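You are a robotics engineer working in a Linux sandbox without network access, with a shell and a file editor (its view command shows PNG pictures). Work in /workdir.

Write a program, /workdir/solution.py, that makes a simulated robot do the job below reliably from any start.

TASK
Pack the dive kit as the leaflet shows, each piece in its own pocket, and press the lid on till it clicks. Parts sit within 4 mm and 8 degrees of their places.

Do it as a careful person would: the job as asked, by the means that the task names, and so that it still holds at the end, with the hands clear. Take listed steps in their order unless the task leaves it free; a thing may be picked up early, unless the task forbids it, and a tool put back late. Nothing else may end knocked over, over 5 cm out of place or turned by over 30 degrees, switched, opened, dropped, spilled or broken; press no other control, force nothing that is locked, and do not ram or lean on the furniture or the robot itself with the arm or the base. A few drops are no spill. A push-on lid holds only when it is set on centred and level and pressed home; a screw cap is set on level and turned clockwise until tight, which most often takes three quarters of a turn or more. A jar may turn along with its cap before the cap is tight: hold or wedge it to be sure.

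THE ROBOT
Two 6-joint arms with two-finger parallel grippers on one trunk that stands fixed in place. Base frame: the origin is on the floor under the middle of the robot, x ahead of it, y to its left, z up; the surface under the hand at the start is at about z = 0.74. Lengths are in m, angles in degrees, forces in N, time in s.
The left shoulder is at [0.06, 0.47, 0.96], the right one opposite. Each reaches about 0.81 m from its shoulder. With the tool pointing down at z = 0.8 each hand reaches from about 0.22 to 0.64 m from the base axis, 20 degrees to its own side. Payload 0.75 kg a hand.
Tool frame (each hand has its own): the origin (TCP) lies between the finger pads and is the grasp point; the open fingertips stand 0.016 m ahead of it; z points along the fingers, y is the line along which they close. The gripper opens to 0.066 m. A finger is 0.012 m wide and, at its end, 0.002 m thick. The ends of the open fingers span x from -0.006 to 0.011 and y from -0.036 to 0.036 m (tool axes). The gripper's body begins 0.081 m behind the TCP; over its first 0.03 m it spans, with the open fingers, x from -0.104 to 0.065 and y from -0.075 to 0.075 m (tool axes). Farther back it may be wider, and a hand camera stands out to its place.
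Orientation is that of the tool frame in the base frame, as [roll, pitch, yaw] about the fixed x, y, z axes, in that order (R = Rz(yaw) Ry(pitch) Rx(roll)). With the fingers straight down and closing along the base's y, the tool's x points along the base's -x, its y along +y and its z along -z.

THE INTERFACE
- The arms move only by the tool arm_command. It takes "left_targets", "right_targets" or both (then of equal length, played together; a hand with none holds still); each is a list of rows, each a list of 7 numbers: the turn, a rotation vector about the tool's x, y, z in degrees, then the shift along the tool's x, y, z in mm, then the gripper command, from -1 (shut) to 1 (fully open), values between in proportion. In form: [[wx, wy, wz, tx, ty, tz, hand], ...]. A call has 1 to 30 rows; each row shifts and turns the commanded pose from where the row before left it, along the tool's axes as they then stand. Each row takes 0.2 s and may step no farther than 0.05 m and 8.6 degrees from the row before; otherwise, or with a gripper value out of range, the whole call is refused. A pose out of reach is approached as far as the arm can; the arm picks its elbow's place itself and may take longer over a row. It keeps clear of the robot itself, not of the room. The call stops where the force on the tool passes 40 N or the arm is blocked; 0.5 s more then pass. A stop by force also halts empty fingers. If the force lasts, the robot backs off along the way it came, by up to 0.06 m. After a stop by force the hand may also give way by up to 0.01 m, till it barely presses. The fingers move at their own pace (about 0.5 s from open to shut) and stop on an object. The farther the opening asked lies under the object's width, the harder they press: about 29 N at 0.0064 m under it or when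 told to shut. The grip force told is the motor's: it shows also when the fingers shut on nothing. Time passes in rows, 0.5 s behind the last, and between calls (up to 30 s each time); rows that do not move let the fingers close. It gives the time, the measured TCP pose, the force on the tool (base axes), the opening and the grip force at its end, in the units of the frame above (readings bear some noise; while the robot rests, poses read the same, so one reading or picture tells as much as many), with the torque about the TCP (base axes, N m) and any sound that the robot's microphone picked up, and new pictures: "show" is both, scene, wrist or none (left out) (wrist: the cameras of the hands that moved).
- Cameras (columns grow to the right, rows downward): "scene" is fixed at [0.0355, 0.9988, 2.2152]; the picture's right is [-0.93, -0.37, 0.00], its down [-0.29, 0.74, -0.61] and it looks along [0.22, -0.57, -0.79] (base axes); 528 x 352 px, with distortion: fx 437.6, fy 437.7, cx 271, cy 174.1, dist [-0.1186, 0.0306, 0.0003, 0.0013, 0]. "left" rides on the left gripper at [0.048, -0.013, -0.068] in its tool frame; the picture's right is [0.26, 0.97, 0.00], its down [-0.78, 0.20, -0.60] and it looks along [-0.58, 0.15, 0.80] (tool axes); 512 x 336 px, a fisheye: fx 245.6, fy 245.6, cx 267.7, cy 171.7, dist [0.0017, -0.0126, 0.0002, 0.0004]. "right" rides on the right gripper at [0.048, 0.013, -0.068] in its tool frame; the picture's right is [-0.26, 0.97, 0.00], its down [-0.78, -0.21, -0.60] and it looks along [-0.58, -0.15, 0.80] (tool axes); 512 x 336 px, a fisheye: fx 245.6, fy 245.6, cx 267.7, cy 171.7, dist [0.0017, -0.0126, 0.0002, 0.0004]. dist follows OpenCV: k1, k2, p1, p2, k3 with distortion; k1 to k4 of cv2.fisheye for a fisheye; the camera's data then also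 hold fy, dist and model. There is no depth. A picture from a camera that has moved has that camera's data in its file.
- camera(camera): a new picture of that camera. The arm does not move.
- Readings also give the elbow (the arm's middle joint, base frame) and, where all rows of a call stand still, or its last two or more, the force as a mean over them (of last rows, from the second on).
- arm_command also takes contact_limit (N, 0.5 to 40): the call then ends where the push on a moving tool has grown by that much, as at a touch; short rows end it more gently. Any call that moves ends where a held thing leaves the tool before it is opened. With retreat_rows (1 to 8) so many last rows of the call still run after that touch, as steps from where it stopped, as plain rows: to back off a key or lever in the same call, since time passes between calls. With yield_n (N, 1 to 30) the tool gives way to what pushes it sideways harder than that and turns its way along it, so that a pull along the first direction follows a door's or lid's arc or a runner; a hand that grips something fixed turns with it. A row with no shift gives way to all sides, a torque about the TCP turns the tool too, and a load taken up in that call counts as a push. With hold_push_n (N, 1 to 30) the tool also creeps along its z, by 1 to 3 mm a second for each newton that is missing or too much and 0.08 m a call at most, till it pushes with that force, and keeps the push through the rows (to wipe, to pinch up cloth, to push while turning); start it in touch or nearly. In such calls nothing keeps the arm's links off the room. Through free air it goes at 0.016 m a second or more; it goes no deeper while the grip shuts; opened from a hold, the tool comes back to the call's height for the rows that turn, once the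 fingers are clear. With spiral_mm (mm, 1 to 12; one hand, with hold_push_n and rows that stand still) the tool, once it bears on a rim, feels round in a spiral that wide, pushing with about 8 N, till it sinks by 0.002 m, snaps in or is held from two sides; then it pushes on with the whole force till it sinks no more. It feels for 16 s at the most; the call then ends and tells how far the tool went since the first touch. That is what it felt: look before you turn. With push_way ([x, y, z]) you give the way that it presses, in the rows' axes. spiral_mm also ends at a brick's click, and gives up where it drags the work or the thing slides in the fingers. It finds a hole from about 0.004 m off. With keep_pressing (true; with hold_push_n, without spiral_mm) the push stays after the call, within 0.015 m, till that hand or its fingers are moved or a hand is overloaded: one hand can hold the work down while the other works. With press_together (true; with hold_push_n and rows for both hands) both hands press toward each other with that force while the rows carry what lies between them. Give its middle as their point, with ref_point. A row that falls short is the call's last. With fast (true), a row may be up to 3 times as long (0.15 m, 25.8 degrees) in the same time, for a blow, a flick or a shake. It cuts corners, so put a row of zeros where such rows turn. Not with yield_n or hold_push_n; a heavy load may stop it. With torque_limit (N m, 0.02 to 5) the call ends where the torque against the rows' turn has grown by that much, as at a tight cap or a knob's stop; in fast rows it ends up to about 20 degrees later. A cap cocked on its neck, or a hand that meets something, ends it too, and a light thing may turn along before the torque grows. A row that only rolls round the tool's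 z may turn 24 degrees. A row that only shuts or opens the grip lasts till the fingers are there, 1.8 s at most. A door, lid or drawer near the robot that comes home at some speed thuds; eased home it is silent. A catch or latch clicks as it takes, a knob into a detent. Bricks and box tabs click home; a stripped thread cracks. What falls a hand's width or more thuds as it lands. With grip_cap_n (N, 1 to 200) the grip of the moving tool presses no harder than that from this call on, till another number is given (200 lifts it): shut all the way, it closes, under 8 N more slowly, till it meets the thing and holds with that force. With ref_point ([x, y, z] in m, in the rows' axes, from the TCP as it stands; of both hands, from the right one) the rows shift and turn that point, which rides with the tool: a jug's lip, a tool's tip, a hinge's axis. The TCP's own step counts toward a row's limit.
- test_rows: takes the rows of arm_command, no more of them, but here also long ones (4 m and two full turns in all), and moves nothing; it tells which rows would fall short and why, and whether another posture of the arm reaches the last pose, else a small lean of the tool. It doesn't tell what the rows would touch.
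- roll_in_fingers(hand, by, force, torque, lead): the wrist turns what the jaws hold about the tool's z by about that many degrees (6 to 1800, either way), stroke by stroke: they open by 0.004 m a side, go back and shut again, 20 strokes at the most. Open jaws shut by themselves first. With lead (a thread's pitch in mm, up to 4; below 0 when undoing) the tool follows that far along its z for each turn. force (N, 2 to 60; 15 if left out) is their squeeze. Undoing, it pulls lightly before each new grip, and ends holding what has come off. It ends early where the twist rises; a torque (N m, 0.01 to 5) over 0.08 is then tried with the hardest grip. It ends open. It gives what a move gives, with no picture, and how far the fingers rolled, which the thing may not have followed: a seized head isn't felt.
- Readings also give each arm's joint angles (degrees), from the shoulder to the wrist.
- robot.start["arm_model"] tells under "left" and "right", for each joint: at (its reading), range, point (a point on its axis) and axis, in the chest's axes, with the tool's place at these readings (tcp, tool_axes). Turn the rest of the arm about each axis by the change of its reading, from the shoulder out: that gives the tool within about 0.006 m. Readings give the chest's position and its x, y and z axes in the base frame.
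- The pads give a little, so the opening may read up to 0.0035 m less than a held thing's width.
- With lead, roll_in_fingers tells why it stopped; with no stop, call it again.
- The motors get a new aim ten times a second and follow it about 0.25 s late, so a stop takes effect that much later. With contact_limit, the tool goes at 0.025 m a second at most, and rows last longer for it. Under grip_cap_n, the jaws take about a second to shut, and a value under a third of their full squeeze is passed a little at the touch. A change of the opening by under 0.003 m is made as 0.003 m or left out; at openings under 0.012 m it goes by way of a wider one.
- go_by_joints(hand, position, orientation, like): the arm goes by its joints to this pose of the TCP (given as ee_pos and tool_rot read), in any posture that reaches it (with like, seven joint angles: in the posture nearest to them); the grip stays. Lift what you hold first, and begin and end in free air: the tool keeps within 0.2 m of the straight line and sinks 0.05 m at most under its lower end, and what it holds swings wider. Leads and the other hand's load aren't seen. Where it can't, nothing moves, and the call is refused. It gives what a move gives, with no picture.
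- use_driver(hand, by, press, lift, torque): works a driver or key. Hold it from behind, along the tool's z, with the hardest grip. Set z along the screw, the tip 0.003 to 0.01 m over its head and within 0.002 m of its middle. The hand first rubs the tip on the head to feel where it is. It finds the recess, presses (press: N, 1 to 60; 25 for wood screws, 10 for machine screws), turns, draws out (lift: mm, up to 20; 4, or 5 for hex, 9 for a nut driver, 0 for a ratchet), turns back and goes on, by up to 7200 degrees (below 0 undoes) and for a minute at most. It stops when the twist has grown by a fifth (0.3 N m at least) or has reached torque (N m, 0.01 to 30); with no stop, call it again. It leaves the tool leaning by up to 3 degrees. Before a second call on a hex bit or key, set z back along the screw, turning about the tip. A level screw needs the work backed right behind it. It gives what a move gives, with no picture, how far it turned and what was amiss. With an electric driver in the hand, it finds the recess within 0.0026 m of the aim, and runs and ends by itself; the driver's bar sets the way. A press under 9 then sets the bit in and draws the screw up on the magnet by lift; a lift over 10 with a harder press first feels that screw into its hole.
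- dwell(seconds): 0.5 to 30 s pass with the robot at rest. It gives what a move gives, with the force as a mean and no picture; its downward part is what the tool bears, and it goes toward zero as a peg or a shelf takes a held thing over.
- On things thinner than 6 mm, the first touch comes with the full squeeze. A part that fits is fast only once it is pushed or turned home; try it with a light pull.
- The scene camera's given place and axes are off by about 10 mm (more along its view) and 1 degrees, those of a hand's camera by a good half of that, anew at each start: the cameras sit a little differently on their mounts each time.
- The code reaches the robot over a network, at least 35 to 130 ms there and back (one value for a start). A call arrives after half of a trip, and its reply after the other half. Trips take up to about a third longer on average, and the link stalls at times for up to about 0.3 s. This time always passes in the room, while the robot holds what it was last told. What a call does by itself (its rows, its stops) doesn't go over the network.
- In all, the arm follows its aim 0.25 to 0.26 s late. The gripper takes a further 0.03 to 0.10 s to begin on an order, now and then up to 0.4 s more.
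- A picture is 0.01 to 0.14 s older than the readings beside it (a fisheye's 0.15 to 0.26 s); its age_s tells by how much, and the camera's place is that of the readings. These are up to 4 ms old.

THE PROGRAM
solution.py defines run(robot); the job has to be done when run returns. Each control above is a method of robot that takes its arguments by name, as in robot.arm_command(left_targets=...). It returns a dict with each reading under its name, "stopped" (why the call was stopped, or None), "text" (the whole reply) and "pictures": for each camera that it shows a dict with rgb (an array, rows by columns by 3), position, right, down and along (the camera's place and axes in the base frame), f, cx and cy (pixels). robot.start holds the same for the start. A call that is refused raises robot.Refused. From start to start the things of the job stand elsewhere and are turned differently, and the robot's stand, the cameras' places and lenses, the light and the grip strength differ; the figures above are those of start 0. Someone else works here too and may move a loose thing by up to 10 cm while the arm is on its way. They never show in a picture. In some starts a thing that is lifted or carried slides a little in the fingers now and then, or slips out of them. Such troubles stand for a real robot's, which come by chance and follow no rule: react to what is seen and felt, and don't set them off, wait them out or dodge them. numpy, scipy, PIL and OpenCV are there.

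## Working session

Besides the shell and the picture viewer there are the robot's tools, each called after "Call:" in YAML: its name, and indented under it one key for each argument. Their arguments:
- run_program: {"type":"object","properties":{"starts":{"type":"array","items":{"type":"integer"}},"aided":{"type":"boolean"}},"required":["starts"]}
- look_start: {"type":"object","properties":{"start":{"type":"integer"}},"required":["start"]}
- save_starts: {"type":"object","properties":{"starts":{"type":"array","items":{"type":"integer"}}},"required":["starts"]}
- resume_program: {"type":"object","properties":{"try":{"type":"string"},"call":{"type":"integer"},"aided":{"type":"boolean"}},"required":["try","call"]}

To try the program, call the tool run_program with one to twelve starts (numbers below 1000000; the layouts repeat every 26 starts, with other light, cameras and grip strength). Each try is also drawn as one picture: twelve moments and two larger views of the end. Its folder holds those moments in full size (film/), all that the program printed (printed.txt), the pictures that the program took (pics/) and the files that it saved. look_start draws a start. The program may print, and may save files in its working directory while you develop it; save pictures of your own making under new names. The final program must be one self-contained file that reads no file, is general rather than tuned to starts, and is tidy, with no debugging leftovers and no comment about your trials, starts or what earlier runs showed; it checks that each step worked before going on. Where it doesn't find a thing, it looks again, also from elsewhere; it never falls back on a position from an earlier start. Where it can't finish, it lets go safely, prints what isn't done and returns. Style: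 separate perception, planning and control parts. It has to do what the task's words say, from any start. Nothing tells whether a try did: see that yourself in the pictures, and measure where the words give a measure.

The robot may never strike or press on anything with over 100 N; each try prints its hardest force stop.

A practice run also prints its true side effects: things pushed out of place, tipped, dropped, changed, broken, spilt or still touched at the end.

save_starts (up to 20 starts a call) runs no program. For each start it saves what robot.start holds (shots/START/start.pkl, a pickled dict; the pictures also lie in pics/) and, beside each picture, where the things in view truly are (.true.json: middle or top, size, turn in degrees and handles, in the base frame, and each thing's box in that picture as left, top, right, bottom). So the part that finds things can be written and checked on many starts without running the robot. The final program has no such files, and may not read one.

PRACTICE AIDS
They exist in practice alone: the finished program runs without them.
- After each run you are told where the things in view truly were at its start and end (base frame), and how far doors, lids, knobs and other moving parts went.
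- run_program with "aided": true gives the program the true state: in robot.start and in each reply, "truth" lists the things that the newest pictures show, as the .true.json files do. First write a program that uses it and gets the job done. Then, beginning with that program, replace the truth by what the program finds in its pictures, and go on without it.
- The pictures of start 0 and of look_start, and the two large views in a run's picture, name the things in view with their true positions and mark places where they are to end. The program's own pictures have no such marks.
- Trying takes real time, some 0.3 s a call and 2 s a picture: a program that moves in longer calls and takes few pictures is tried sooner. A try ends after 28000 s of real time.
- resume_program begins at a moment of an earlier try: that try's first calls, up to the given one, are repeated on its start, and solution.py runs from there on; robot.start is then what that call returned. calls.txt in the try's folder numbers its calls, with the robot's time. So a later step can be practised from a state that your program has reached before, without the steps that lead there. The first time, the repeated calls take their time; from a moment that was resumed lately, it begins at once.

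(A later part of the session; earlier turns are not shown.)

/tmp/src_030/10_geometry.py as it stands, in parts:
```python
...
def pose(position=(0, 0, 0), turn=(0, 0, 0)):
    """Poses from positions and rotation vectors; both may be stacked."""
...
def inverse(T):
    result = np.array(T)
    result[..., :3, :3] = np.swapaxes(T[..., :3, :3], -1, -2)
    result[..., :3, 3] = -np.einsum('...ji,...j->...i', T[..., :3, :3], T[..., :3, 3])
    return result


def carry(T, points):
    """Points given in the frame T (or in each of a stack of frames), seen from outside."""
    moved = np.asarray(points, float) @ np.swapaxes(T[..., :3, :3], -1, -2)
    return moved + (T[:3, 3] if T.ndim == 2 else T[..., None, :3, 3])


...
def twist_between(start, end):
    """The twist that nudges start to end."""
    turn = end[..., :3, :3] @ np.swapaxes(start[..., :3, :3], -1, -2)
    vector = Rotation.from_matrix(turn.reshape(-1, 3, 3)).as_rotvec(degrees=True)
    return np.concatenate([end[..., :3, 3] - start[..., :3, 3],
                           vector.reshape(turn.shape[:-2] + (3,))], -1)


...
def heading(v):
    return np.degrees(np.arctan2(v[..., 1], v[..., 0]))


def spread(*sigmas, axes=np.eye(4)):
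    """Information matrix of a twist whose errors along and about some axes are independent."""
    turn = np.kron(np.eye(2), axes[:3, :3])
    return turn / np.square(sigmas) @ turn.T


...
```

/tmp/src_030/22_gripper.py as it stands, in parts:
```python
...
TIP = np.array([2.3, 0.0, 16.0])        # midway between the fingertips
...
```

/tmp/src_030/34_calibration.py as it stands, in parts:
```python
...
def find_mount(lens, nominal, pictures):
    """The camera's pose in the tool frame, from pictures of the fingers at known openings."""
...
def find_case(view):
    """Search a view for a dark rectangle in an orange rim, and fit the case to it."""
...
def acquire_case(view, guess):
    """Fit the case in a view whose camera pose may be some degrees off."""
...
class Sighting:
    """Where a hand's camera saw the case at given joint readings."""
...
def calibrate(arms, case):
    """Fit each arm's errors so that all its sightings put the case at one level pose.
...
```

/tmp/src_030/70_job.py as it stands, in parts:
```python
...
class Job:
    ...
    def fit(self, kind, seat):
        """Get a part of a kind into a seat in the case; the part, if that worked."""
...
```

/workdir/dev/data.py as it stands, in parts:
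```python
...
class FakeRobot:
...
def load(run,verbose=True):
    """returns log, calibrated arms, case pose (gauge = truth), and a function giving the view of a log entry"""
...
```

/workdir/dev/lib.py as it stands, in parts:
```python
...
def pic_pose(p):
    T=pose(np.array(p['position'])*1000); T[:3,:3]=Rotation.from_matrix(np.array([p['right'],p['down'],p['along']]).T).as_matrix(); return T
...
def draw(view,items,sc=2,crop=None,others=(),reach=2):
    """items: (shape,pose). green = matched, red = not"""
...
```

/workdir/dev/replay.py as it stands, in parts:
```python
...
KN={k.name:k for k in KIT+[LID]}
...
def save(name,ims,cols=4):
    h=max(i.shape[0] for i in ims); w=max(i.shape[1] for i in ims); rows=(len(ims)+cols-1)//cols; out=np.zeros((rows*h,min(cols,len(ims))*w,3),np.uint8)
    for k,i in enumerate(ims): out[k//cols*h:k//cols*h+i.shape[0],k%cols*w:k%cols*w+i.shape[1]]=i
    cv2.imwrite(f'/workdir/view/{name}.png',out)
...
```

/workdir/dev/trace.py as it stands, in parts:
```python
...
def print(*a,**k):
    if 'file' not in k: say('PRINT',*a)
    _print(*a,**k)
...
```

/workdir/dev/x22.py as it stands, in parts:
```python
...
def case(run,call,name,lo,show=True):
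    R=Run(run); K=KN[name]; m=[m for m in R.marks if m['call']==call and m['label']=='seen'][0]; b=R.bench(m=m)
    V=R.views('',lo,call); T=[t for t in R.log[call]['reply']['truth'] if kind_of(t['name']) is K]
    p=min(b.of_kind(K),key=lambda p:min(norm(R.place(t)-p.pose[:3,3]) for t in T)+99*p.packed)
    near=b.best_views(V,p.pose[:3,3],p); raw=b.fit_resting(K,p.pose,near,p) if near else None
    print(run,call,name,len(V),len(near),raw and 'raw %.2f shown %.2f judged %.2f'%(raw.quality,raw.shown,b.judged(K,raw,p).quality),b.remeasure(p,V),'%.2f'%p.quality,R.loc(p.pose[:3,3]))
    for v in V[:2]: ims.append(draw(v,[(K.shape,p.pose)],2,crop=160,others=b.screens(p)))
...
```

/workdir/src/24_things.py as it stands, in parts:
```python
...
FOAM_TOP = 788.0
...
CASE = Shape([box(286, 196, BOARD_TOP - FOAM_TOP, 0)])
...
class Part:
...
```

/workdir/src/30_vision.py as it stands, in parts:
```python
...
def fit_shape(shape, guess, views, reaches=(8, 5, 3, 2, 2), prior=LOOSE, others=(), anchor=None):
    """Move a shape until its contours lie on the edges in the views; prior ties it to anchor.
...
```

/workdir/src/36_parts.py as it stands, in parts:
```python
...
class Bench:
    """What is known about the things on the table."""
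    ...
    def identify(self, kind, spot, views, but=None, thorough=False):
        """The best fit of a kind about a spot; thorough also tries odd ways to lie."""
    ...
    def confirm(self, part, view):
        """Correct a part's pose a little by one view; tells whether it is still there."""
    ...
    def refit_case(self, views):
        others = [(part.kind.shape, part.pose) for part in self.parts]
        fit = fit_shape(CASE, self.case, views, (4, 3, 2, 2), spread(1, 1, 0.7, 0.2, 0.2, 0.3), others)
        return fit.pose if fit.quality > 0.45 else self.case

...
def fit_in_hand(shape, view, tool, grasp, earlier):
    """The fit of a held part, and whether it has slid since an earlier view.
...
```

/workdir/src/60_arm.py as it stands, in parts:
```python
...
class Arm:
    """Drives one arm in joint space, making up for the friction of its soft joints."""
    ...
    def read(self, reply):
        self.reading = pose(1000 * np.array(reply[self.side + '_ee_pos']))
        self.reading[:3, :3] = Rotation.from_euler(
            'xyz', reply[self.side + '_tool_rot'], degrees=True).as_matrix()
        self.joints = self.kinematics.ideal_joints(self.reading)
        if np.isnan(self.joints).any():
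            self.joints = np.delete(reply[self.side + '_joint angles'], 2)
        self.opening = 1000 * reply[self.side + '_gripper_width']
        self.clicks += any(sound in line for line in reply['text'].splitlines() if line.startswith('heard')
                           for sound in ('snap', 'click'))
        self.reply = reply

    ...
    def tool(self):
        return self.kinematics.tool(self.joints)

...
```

View /workdir/runs/030_start116/film.png

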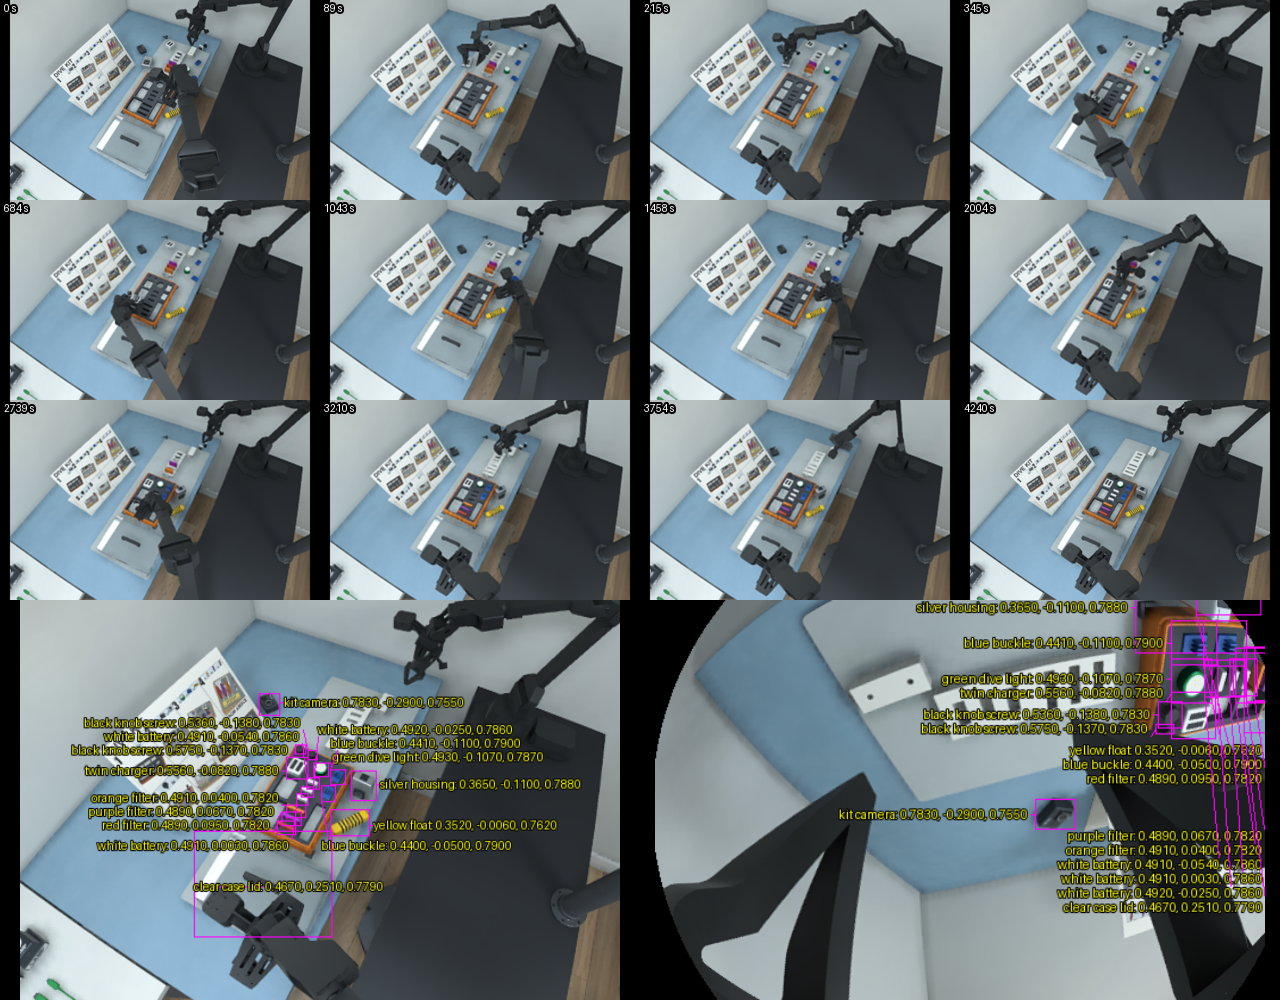

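```bash
cd /workdir; ls runs/030_start116 runs/030_start116/pics | head -20; ls runs/030_start116/pics | wc -l; sed -n 44,75p runs/030_start116/calls.txt | cut -c1-220; for r in 024_start12 029_start38; do echo $r; sed -n 1,60p runs/$r/trace.txt | grep -v "confirm\|found\|lower\|hand q" | cut -c1-140 | sed -n 5,32p; done
```

```text
runs/030_start116:
calls.txt
film
film.png
pics
printed.txt
solution.py

runs/030_start116/pics:
000_left.json
000_left.png
000_right.json
000_right.png
000_scene.json
000_scene.png
002_left.json
002_left.png
003_left.json
003_left.png
005_left.json
672
44 162.3 s arm_command
45 166.3 s arm_command
46 170.6 s arm_command
47 203.2 s arm_command
48 207.6 s arm_command
49 215.1 s arm_command
50 215.9 s go_by_joints
51 216.9 s arm_command
52 217.9 s arm_command
53 218.9 s arm_command
54 219.9 s arm_command
55 221.0 s arm_command
56 222.0 s arm_command
57 223.0 s arm_command
58 224.0 s arm_command
59 225.0 s arm_command
60 226.6 s arm_command
61 228.6 s arm_command
62 235.6 s arm_command
63 237.0 s arm_command
64 237.8 s go_by_joints
65 239.3 s arm_command
66 240.3 s arm_command
67 241.3 s arm_command
68 242.3 s arm_command
69 243.1 s arm_command
70 245.5 s arm_command
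71 247.5 s arm_command
72 249.8 s arm_command
73 253.5 s arm_command
74 262.2 s arm_command
75 267.0 s arm_command
024_start12
  48 search 78s 30 views {'thorough': False} missing []
  48 == housing
  50   seen True 0.88 0s [219 143 -19] err[ 1.3 -0.4  0.8] yaw0.0 tilt0/0
  50   pick right w33 tilt30 margin7 tip [15.2 -0.  14.2] 
  61   to [ 180 -146  -20] tilt0/30
  74   seen True 0.79 2s [ 178 -144  -20] err[-0.2 -0.3  0.2] yaw0.6 tilt0/0
  74   pick left w58 tilt50 margin6 tip [-24.  -0.   2.] 
  84   to [-88  50   7] tilt0/50
  98     insert True (0, 0, 0)
 101   seat housing 1 q0.76 shown0.62 off [0.2 1.1 0.8] err[0.2 0.1 0.8] yaw0.1 tilt1/0
 101   done cpu 16s clock 306 real 292
 101 == camera
 104   seen True 0.88 0s [311 240 -32] err[ 1.5 -0.7  1.5] yaw0.1 tilt0/0
 104   pick right w46 tilt50 margin4 tip [17.  0.  1.] SKEW 15
 113     pinch turned [ 5.5  2.1  0.5 -1.6 -3.3 11.9] opening 46.0 err[ 0.5 -0.1  1.1] yaw0.6 tilt4/0
 114   to [ 180 -146  -25] tilt0/47
 124   seen True 0.98 0s [ 178 -145  -24] err[0.6 0.1 0.5] yaw-0.4 tilt0/0
 124   pick right w46 tilt45 margin28 tip [17. -0.  1.] 
 134   to [-4 50  8] tilt0/45
 163     insert True (0, 0, 0)
 166   seat camera 1 q0.69 shown0.87 off [ 1.1 -0.2  0. ] err[ 1.1 -0.2  0.5] yaw-0.5 tilt1/0
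 169   seat camera 3 q0.64 shown0.72 off [-0.3  0.2  0.3] err[-0.3  0.2  0.8] yaw1.6 tilt1/0
 169   doubt -> True 1s err[-0.3  0.2  0.8] yaw1.6 tilt1/0
029_start38
  46 search 68s 30 views {'thorough': False} missing []
  46 == housing
  48   seen True 0.75 1s [219 143 -19] err[ 1.4 -0.4  0.8] yaw0.5 tilt0/0
  48   pick right w33 tilt20 margin11 tip [15.2  0.  12.6] 
  58   to [  90 -146  -20] tilt0/20
  71   seen True 0.97 0s [  89 -145  -19] err[-1.2  0.   0.7] yaw0.3 tilt0/0
  71   pick left w58 tilt30 margin14 tip [-10.   -0.    4.5] 
  82 DROP housing [-62  14  65]
  84 PRINT Setback: let fall
  86 FORGET housing [-42  15  10] err[159.1 130.6  30. ] yaw0.0 tilt0/0 <<<
  86 recovered; holding False
  89 search 13s 3 views {} missing []
  91   seen True 0.74 2s [-46  14  21] err[ 0.6 -0.5  0.9] yaw-0.3 tilt0/0
  91   pick left w58 tilt45 margin14 tip [ 0. -0.  2.] 
 100   to [-88  50   7] tilt0/45
 111     insert True (0, 0, 0)
 114   seat housing 1 q0.89 shown0.63 off [-0.5  1.2  1.2] err[0.5 1.2 1.2] yaw-0.2 tilt1/0
 114   done cpu 27s clock 346 real 308
 114 == camera
 117   seen True 0.95 0s [312 240 -32] err[ 0.5 -1.9  0.8] yaw-0.4 tilt0/0
 117   pick right w46 tilt50 margin3 tip [17. -0.  1.] SKEW 15
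 125     pinch turned [ 4.8  0.3 -1.1 -1.6  0.2  8.1] opening 46.3 err[-0.4 -2.4 -0.5] yaw-2.2 tilt2/0
 126   to [ 180 -146  -24] tilt0/50
 137   seen True 0.95 0s [ 180 -146  -24] err[-0.6 -0.6  0.6] yaw0.3 tilt0/0
 137   pick right w46 tilt50 margin22 tip [17.  0.  1.] 
 146   to [-4 50  8] tilt0/49
```

```bash
cd /workdir; ls runs/030_start116/pics | grep png | awk -F_ '$1+0>=47 && $1+0<=420' | tr '\n' ' '; cat > dev/pm.py <<'E'
"""pm.py run lo hi [step] : montage of a run's pictures"""
import sys,glob,cv2,numpy as np
run,lo,hi=sys.argv[1],int(sys.argv[2]),int(sys.argv[3]); step=int(sys.argv[4]) if len(sys.argv)>4 else 1
F=sorted((int(f.split('/')[-1].split('_')[0]),f) for f in glob.glob(f'/workdir/runs/{run}/pics/*.png'))
F=[(n,f) for n,f in F if lo<=n<=hi][::step][:30]; ims=[]
cols=5 if len(F)>12 else 3; w=1500//cols; h=w*336//512
for n,f in F:
    im=cv2.resize(cv2.imread(f),(w,h),interpolation=cv2.INTER_AREA); cv2.putText(im,f.split('/')[-1][:-4],(4,14),0,0.5,(0,255,255),1); ims.append(im)
while len(ims)%cols: ims.append(0*ims[0])
cv2.imwrite('/workdir/view/pm.png',np.vstack([np.hstack(ims[i:i+cols]) for i in range(0,len(ims),cols)]))
E
python dev/pm.py 030_start116 47 200; cat runs/030_start116/pics/063_right.json | head -c 600
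```

```text
047_right.png 051_left.png 052_left.png 053_left.png 055_left.png 058_right.png 059_right.png 060_right.png 062_right.png 063_right.png 065_right.png 066_right.png 068_right.png 069_right.png 071_right.png 072_right.png 084_right.png 088_right.png 097_right.png 098_right.png 099_right.png 102_left.png 114_left.png 116_left.png 149_left.png 151_left.png 196_left.png 198_left.png 220_left.png 261_left.png 263_left.png 289_left.png 318_left.png 320_left.png 329_left.png 333_left.png 334_left.png 335_left.png 342_left.png 343_left.png 345_left.png 356_left.png 358_left.png 377_left.png 379_left.png 392_left.png 420_left.png {"position": [0.5028, -0.2061, 0.9317], "right": [0.2398, 0.9668, 0.088], "down": [0.397, -0.1804, 0.9], "along": [0.8859, -0.1809, -0.4271], "f": 245.6, "cx": 267.7, "cy": 171.7, "fy": 245.6, "dist": [0.0017, -0.0126, 0.0002, 0.0004], "model": "fisheye", "age_s": 0.164}
```

View /workdir/view/pm.png

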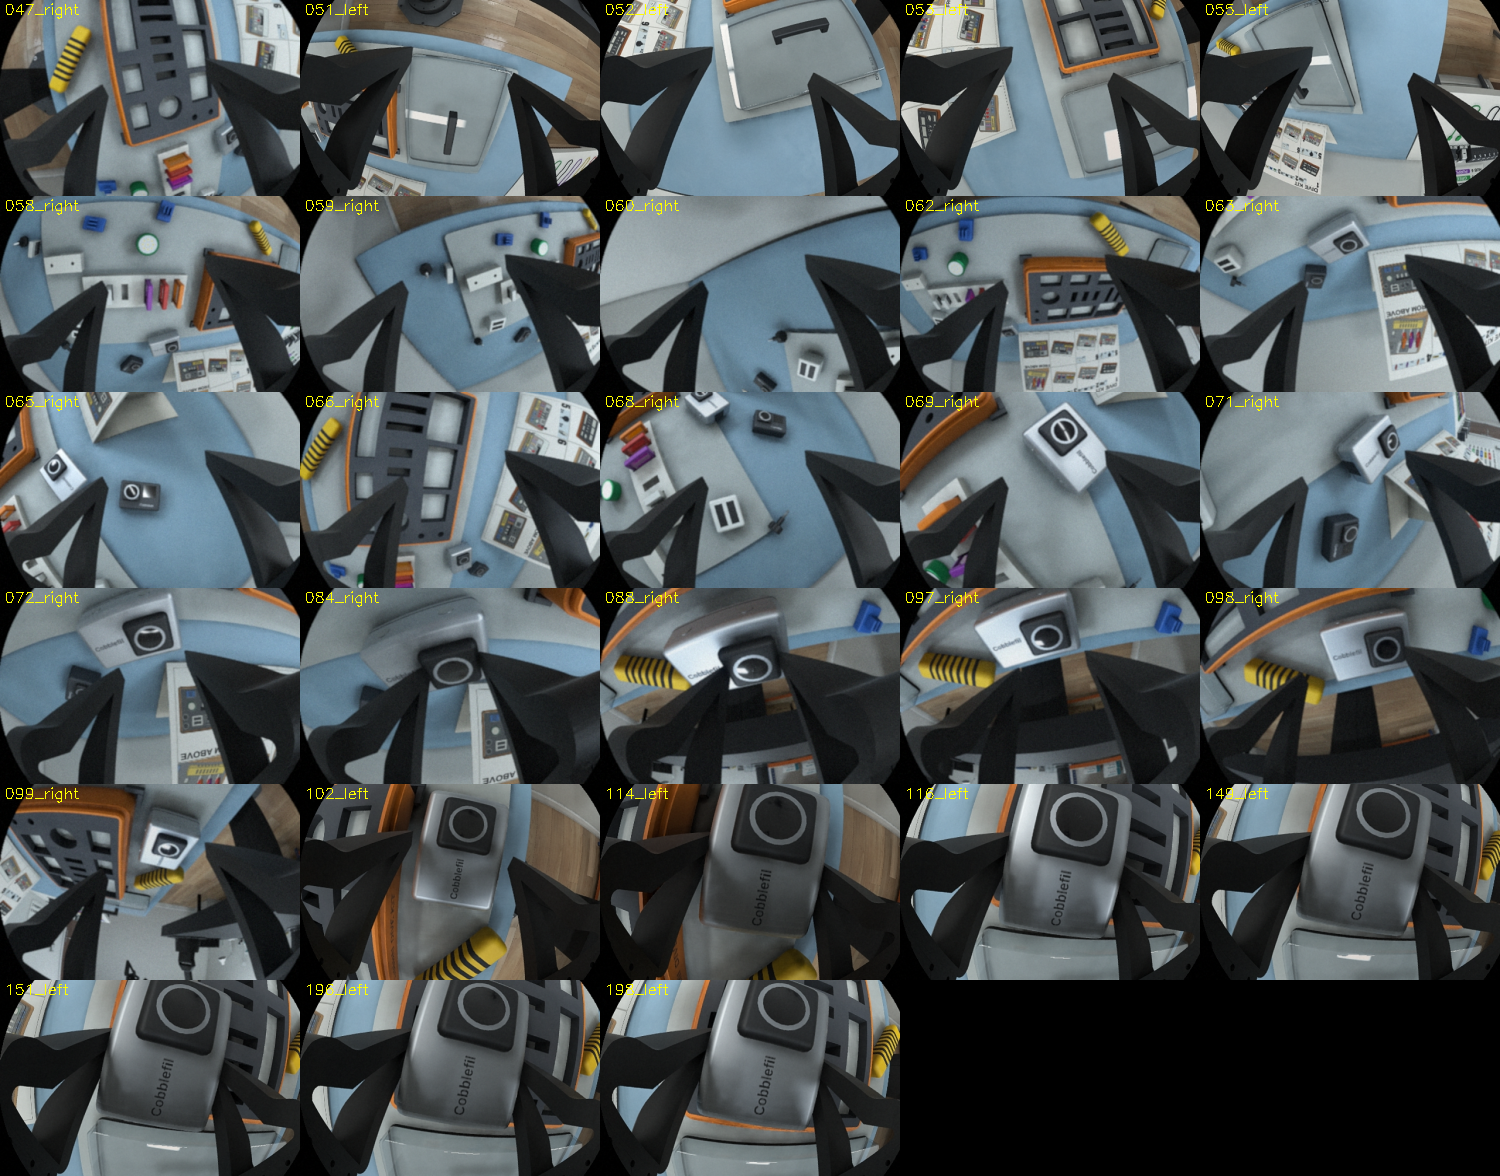

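```bash
cd /workdir; ls runs/030_start116/pics | grep png | awk -F_ '$1+0<47' | tr '\n' ' '; echo; sed -n 1,44p runs/030_start116/calls.txt | awk '{printf "%s:%s:%s ", $1,$2,substr($4,1,2)}'; echo; cat > dev/picrun.py <<'E'
"""offline access to an untraced run, from its pictures alone"""
from replay import *
import json
class PicRun:
    def __init__(s,run):
        s.dir=f'/workdir/runs/{run}/pics/'; s.F=sorted((int(f.split('/')[-1].split('_')[0]),f.split('_')[-1][:-4]) for f in glob.glob(s.dir+'*.png') if 'scene' not in f)
        s.arms={}; s.nominal={}
        for h in ('left','right'):
            p=s.pic(0,h); T=pic_pose(p)@inverse(NOM[h]); a=s.arms[h]=Arm(FakeRobot(s.reply(0,h,66)),h)
    def pic(s,i,h):
        p=json.load(open(f'{s.dir}{i:03d}_{h}.json')); p['rgb']=cv2.imread(f'{s.dir}{i:03d}_{h}.png')[...,::-1].copy(); return p
    def reply(s,i,h,opening):
        p=s.pic(i,h); T=pic_pose(p)@inverse(NOM[h])
        return {h+'_ee_pos':T[:3,3]/1000,h+'_tool_rot':Rotation.from_matrix(T[:3,:3]).as_euler('xyz',degrees=True),h+'_gripper_width':opening/1000,h+'_joint angles':np.zeros(7),'text':'','pictures':{h:p},'clock':0}
    def view(s,i,opening=66):
        h=dict(s.F)[i]; a=s.arms[h]; a.read(s.reply(i,h,opening)); v=a.view(); v.arm=a; v.tool=a.tool; v.call=i; return v
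    def ready(s,case,last,verbose=True):
        for h,a in s.arms.items():
            I=[i for i,g in s.F if g==h and 0<i<=last]
            nom=a.mount; a.mount=find_mount(a.lens,a.mount,[(s.pic(i,h)['rgb'],o) for i,o in zip(I,(16,40,66))]); a.finger_masks={}
            print(h,'mount',twist_between(nom,a.mount)); c=case; Q=[]
            for k,i in enumerate(I[3:]):
                v=s.view(i); f=find_case(v) if not a.sightings else acquire_case(v,c); Q.append((i,round(f.quality,2)))
                if f.quality>0.6:
                    a.sightings.append(Sighting(v,f)); c=calibrate([a],pose((*f.pose[:2,3],FOAM_TOP),(0,0,heading(f.pose[:3,0]))))[0]
            print(Q)
        s.case,m=calibrate(list(s.arms.values()),c); print('misfits',m,s.case[:3,3],heading(s.case[:3,0])); [print(h,a.kinematics.offsets,twist_between(np.eye(4),a.kinematics.flange)) for h,a in s.arms.items()]
E
cat > dev/x27.py <<'E'
from picrun import *
R=PicRun('030_start116'); R.ready(None,47); b=Bench(R.case); K=KN['housing']
V=[R.view(98),R.view(99)]
f=b.identify(K,carry(b.case,(90,-146,-20)),V); print('housing',f.quality,carry(inverse(b.case),f.pose[:3,3]),heading(f.pose[:3,0]))
p=Part(K,f.pose); b.parts=[p]; v=R.view(102); print(b.confirm(p,v),twist_between(f.pose,p.pose)); ims=[draw(v,[(K.shape,p.pose),(CASE,b.case)],1.5)]
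v0=R.view(114,57); grasp=inverse(p.pose)@v0.tool; print('grasp tip',carry(grasp,TIP),twist_between(pose(),grasp)); ims.append(draw(v0,[(K.shape,p.pose),(CASE,b.case)],1.5))
for i in (116,149,151,196):
    v=R.view(i,57); fit,slid=fit_in_hand(K.shape,v,v.tool,grasp,v0); p.pose=fit.pose; c=b.refit_case([v]); cf=fit_shape(CASE,b.case,[v],(8,5,3,2,2),spread(5,5,5,1,1,1),[(K.shape,p.pose)])
    print(i,'q%.2f'%fit.quality,slid,twist_between(v.tool@inverse(grasp),fit.pose),'case',twist_between(b.case,c),'free q%.2f'%cf.quality,twist_between(b.case,cf.pose),v.joints)
    if slid: grasp=inverse(fit.pose)@v.tool; v0=v
    ims.append(draw(v,[(K.shape,p.pose),(CASE,c)],1.5))
save('c20',ims,2)
E
cd dev; python x27.py
```

```text
000_left.png 000_right.png 000_scene.png 002_left.png 003_left.png 005_left.png 007_right.png 008_right.png 010_right.png 011_left.png 012_left.png 014_left.png 016_left.png 017_left.png 019_left.png 022_left.png 024_left.png 025_left.png 027_left.png 030_right.png 031_right.png 033_right.png 034_right.png 036_right.png 037_right.png 039_right.png 040_right.png 046_right.png 
1:2.1:go 2:3.7:ar 3:5.3:ar 4:6.9:ar 5:8.3:go 6:9.9:ar 7:12.0:ar 8:13.6:ar 9:16.9:ar 10:22.2:ar 11:27.6:ar 12:30.7:ar 13:33.8:ar 14:37.9:ar 15:44.7:ar 16:49.9:ar 17:52.5:ar 18:55.5:ar 19:60.1:ar 20:65.5:ar 21:68.8:ar 22:74.3:ar 23:77.7:ar 24:82.7:ar 25:86.7:ar 26:89.2:ar 27:91.8:ar 28:95.1:ar 29:101.9:ar 30:108.5:ar 31:111.3:ar 32:114.7:ar 33:122.7:ar 34:125.2:ar 35:128.8:ar 36:131.8:ar 37:136.4:ar 38:139.2:ar 39:141.6:ar 40:144.6:ar 41:149.2:ar 42:154.1:ar 43:157.3:ar 44:162.3:ar 
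left mount [-4.09  5.74 29.55  1.91 -2.11  3.04]
[(11, np.float64(0.9)), (12, np.float64(0.46)), (14, np.float64(0.94)), (16, np.float64(0.83)), (17, np.float64(0.86)), (19, np.float64(0.82)), (22, np.float64(0.84)), (24, np.float64(0.8)), (25, np.float64(0.92)), (27, np.float64(0.91))]
right mount [-6.52 -0.07  7.19 -0.42 -0.43  0.38]
[(30, np.float64(0.89)), (31, np.float64(0.95)), (33, np.float64(0.96)), (34, np.float64(0.95)), (36, np.float64(0.96)), (37, np.float64(0.93)), (39, np.float64(0.95)), (40, np.float64(0.88)), (46, np.float64(0.9)), (47, np.float64(0.94))]
misfits [0.53 1.04 0.76 1.29 0.56 0.82 0.41 0.61 0.6  0.43 0.58 0.54 0.53 0.67 0.83 0.7  0.47 0.58 0.35] [522.39 -21.85 788.  ] -90.08679782985999
left [ 0.32  0.14 -0.35 -0.7  -3.48  1.35] [ -8.16  -2.33 -29.26  -2.33   1.29  -0.05]
right [-0.41  0.02 -0.17  0.95 -3.34 -0.84] [ 1.62  0.47 -0.99  0.32  0.43 -0.02]
housing 0.8147826968305276 [  89.67 -145.03  -19.2 ] -91.55464433666907
True [-0.88 -0.09 -0.33 -0.55 -0.76 -0.6 ]
grasp tip [-13.97  -1.98   5.92] [-24.03  -1.82  18.57 173.21  -0.16  46.89]
116 q0.32 False [-0.52  0.7   0.7  -0.64  0.49 -0.12] case [ 0.31 -0.66 -0.13  0.03  0.05  0.  ] free q0.71 [ 0.25 -0.75 -0.39  0.08  0.2  -0.03] [ 30.26  64.15  36.14  26.16  69.68 112.73]
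149 q0.51 True [-0.48 -1.25  7.83 -3.84 -3.34  0.4 ] case [-0.66 -0.76  0.02  0.02  0.02  0.  ] free q0.73 [-1.07 -1.03 -0.56  0.03  0.19 -0.04] [ 30.98  61.52  37.83  26.69  68.22 112.13]
151 q0.35 False [-0.23 -0.43 -0.4  -0.39 -0.49  0.55] case [-0.74 -0.38 -0.38  0.05  0.01 -0.01] free q0.74 [-1.14 -0.66 -1.07  0.17  0.22 -0.11] [ 32.61  58.19  43.35  21.44  63.79 112.8 ]
196 q0.57 True [-0.54 -0.66 -0.82  6.07 -0.72  0.5 ] case [-1.28 -0.35 -0.03  0.04  0.    0.02] free q0.71 [-1.8  -0.71 -0.78  0.15  0.17 -0.08] [ 33.44  59.25  41.93  22.15  65.62 112.82]
```

View /workdir/view/c20.png

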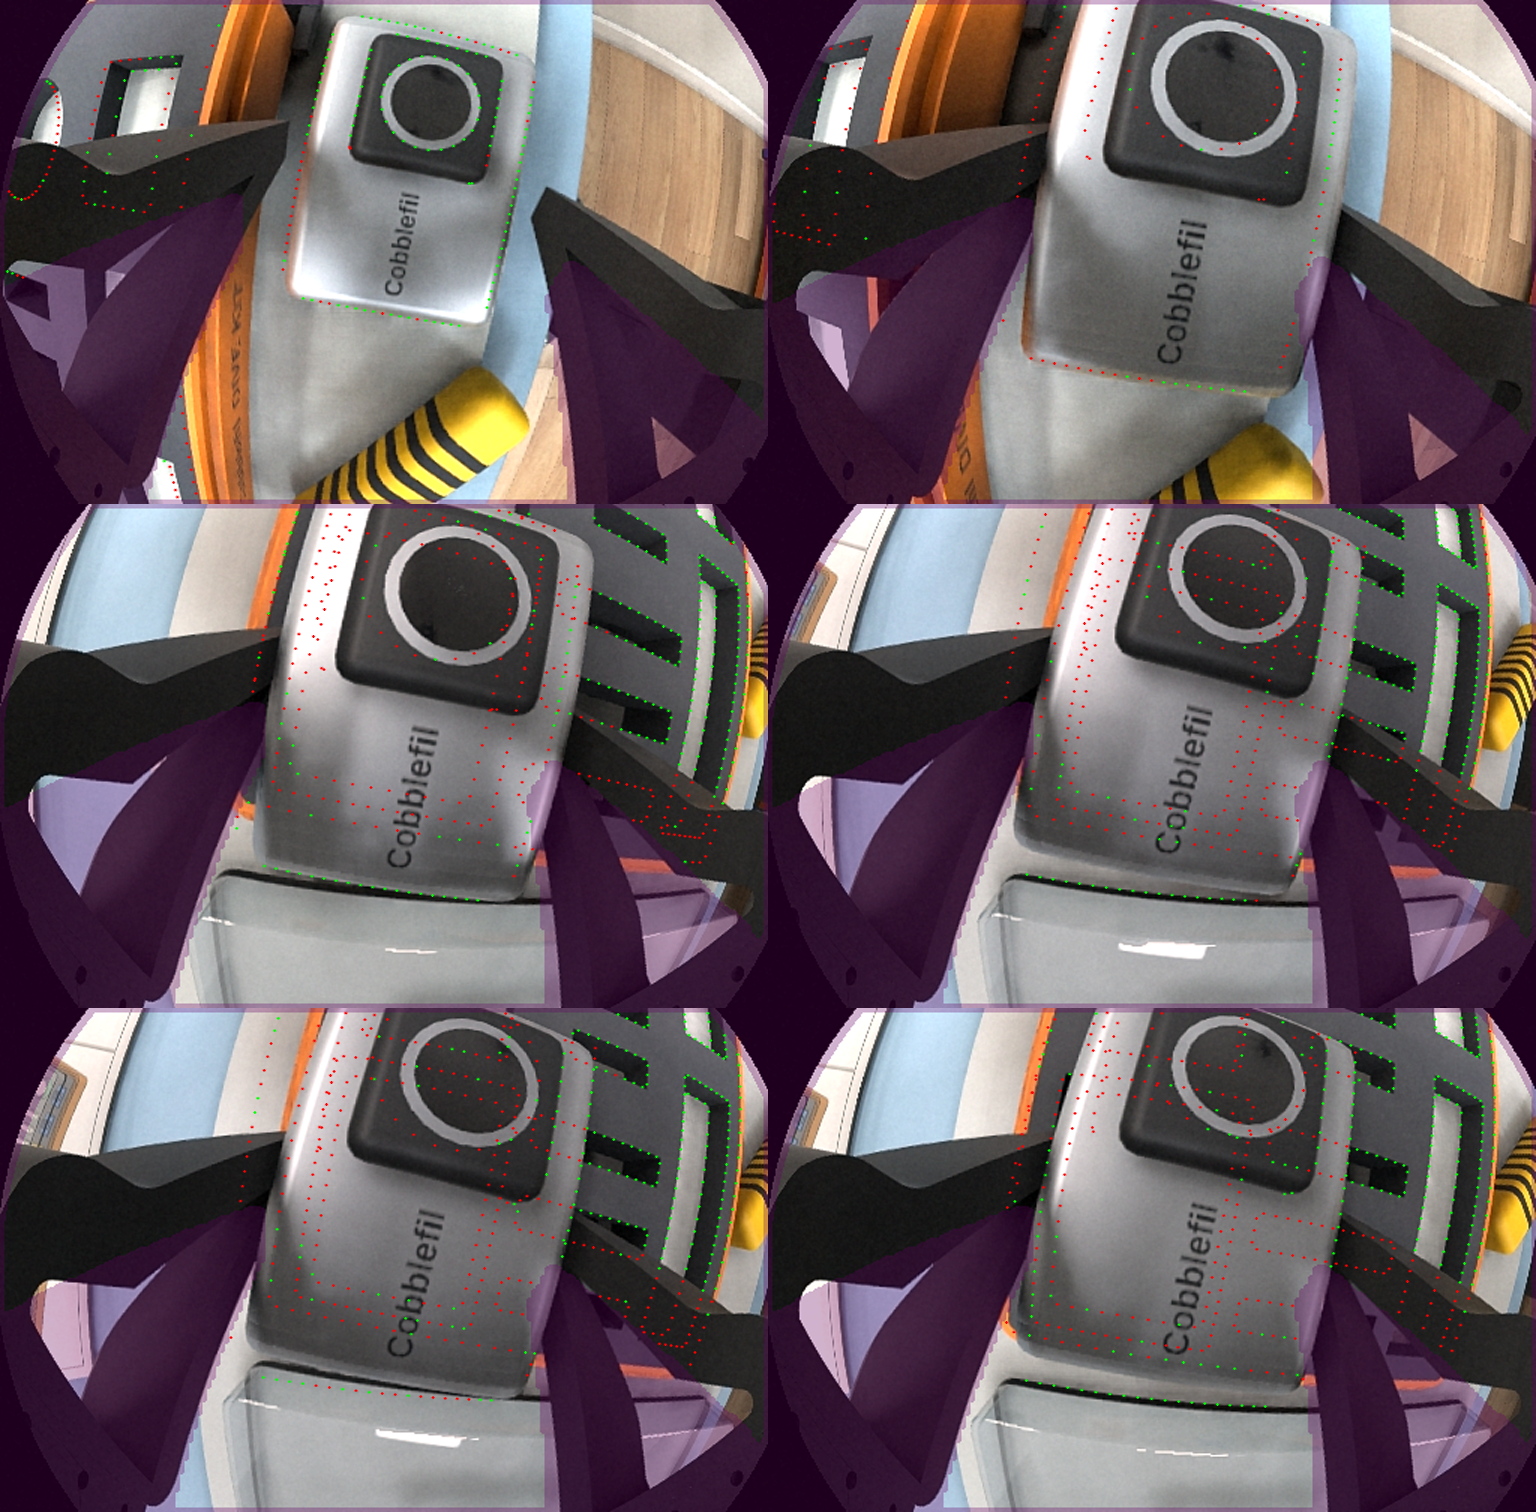

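```bash
cd /workdir; wc -l src/*.py; cat src/34_calibration.py; cat src/22_gripper.py
```

```text
    16 src/00_head.py
   174 src/10_geometry.py
   213 src/20_shapes.py
    57 src/22_gripper.py
   242 src/24_things.py
   287 src/30_vision.py
    94 src/34_calibration.py
   430 src/36_parts.py
   122 src/40_motion.py
   291 src/44_grasping.py
   197 src/60_arm.py
   309 src/64_worker.py
   211 src/70_job.py
  2643 total


# ======================================================================
# Perception: finding the case and calibrating the arms on it
# ======================================================================

def find_mount(lens, nominal, pictures):
    """The camera's pose in the tool frame, from pictures of the fingers at known openings."""
    seen = [(View(rgb, lens, np.eye(4), lens.field), fingertips(opening)) for rgb, opening in pictures]
    anchor = tool = inverse(nominal)
    prior = spread(5, 5, 5, 0.7, 0.7, 0.7)
    for reach in (30, 20, 12, 8, 5, 3, 2):
        matches = [(match_edges(view, shape, tool, reach), view) for view, shape in seen]
        tool = adjust(matches, tool, reach, prior, anchor).pose
    return inverse(tool)


def find_case(view):
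    """Search a view for a dark rectangle in an orange rim, and fit the case to it."""
    cell, centre = 5.0, view.camera[:3, 3] * (1, 1, 0) + (0, 0, FOAM_TOP)
    grid = centre + level_shifts(500, cell)
    pixels = view.pixels(grid).reshape(2 * (int(np.sqrt(len(grid))),) + (2,))
    colour, usable = view.sample(pixels), view.usable(pixels)
    orange, dark = (np.float32(tone_match(colour, tone) * usable) for tone in (ORANGE, DARK))
    near = level_shifts(200, cell).reshape(81, 81, 3)
    guesses = []
    for yaw in range(0, 180, 10):
        outside = (np.abs(near @ about(Z_AXIS, yaw)[:3, :3]) - CASE.high)[..., :2].max(-1)
        ring, inside = np.exp(-(outside / 15) ** 2), 0.2 * (outside < -15)
        score = cv2.filter2D(orange, -1, ring - 3 * inside) + cv2.filter2D(dark, -1, inside)
        guesses.append((score.max(), pose(grid[score.argmax()], (0, 0, yaw))))
    guesses.sort(key=lambda guess: -guess[0])
    return max((acquire_case(view, guess @ about(Z_AXIS, turn))
                for _, guess in guesses[:3] for turn in (0, 180)), key=lambda fit: fit.quality)


def acquire_case(view, guess):
    """Fit the case in a view whose camera pose may be some degrees off."""
    fit = fit_shape(CASE, guess, [view])
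    if fit.quality < 0.8:
        candidates = [nudge(guess, (0, 0, rise, 0, 0, turn))
                      for rise in (-16, 0, 16) for turn in (-6, -3, 0, 3, 6)]
        for _, start in best_guesses(CASE, candidates, level_shifts(40, 4), [view], 4, 4):
            fit = max(fit, fit_shape(CASE, start, [view], (10, 8, 6, 4, 3, 2, 2)),
                      key=lambda other: other.quality)
    return fit


class Sighting:
    """Where a hand's camera saw the case at given joint readings."""

    ARM_SCATTER = np.diag(np.square([0.3, 0.3, 0.3, 0.08, 0.08, 0.08]))

    def __init__(self, view, fit):
        self.joints = view.joints
        self.seen = inverse(view.camera) @ fit.pose
        covariance = np.linalg.inv(fit.information + LOOSE) + self.ARM_SCATTER
        self.whiten = np.linalg.inv(np.linalg.cholesky(covariance))


ERROR_SIZES = np.array([3.0] * 6 + [6.0] * 3 + [0.5] * 3 + [1.5] * 3 + [0.5] * 3)


def set_errors(kinematics, errors):
    """Joint zero offsets, then the twists of the arm's stand and of the hand on its wrist."""
    shoulder = pose(kinematics.shoulder)
    kinematics.offsets = errors[:6]
    kinematics.stand = nudge(shoulder, errors[6:12]) @ inverse(shoulder)
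    kinematics.flange = nudge(np.eye(4), errors[12:])


def calibrate(arms, case):
    """Fit each arm's errors so that all its sightings put the case at one level pose.

    Returns that pose and how far the sightings stay from it, in standard deviations.
    """
    def place(values):
        x, y, yaw = values[:3]
        return nudge(case, (x, y, 0, 0, 0, yaw))

    def misfits(values):
        result = []
        for arm, errors in zip(arms, values[3:].reshape(len(arms), -1)):
            set_errors(arm.kinematics, errors)
            joints, seen, whiten = (np.array([getattr(sighting, name) for sighting in arm.sightings])
                                    for name in ('joints', 'seen', 'whiten'))
            twists = twist_between(place(values), arm.kinematics.tool(joints) @ arm.mount @ seen)
            result.append(np.einsum('nij,nj->ni', whiten, twists))
        return np.concatenate(result)

    sizes = np.concatenate([(100.0, 100.0, 20.0), np.tile(ERROR_SIZES, len(arms))])
    values = least_squares(lambda values: np.append(misfits(values), values / sizes),
                           np.zeros(len(sizes)), x_scale=sizes, loss='soft_l1', f_scale=2.0).x
    return place(values), norm(misfits(values)) / np.sqrt(6)


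# ======================================================================
# Models: the gripper (tool frame)
# ======================================================================

FULL_OPENING = 66.0
TIP = np.array([2.3, 0.0, 16.0])        # midway between the fingertips


def finger_section(z, outer_z=None):
    """Corners of the finger on the +y side, shut, where its inner face is at height z."""
    corners = []
    for level, start, slope in ((z, -0.15, 0.084), (z if outer_z is None else outer_z, 0.75, 0.412)):
        back = TIP[2] - level
        corners += [(x, start + slope * back, level) for x in (-2.7 - 0.32 * back, 7.35 + 0.22 * back)]
    return corners


def both_fingers(corners, opening):
    return [(np.array(corners) + (0, opening / 2, 0)) * (1, side, 1) for side in (1, -1)]


def fingertips(opening):
    """The straight ends of the fingers, whose outlines tell where the camera sits."""
    wedge = finger_section(TIP[2]) + finger_section(-32.0)
    shape = Shape([Solid(corners, DARK) for corners in both_fingers(wedge, opening)], step=1.2)
    shape.edges.crisp[:] = False
    shape.edges = shape.edges[shape.edges.point[:, 2] > -14]
    return shape


def whole_fingers(opening):
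    """All of the fingers that the hand's camera can see."""
    wedge = finger_section(TIP[2]) + finger_section(-90.0, -37.0)
    ring = [(x, y, z) for x, z in circle(21, 17, -49.5, sides=12) for y in (18, 25.5)]
    root = [(x, y, z) for x in (-25, 18.5) for y, z in ((12, -54), (27, -51), (6, -85), (26, -85))]
    return Shape([Solid(corners) for piece in (wedge, ring, root)
                  for corners in both_fingers(piece, opening)], step=20)


def gripper_balls(opening):
    """Centres and radii of balls that stand for the hand in collision checks."""
    balls = []
    for z in (16, 12, 7, 1, -6, -15, -25, -37):
        corners = np.array(finger_section(z))
        if z < 5:
            corners = np.vstack([corners, (corners[::2] + corners[1::2]) / 2])
        balls += [(*point, 0.05 * (TIP[2] - z)) for point in np.vstack(both_fingers(corners, opening))]
    roots = [(17, 22, -50), (-16, 19, -55), (0, 19, -68)]
    balls += [(*point, 17) for point in np.vstack(both_fingers(roots, opening))]
    balls += [(x, y, -85, 20) for x in (-12, 12) for y in (-64, -32, 0, 32, 64)]
    balls += [(x, y, z, 20) for x, z in ((-50, -100), (-90, -107), (-100, -122)) for y in (-14, 14)]
    balls += [(50, y, -84, 19) for y in (-13, 13)]
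    balls += [(0, 0, z, 42) for z in (-125, -165, -205)]
    balls = np.array(balls, float)
    return balls[:, :3], balls[:, 3]
```

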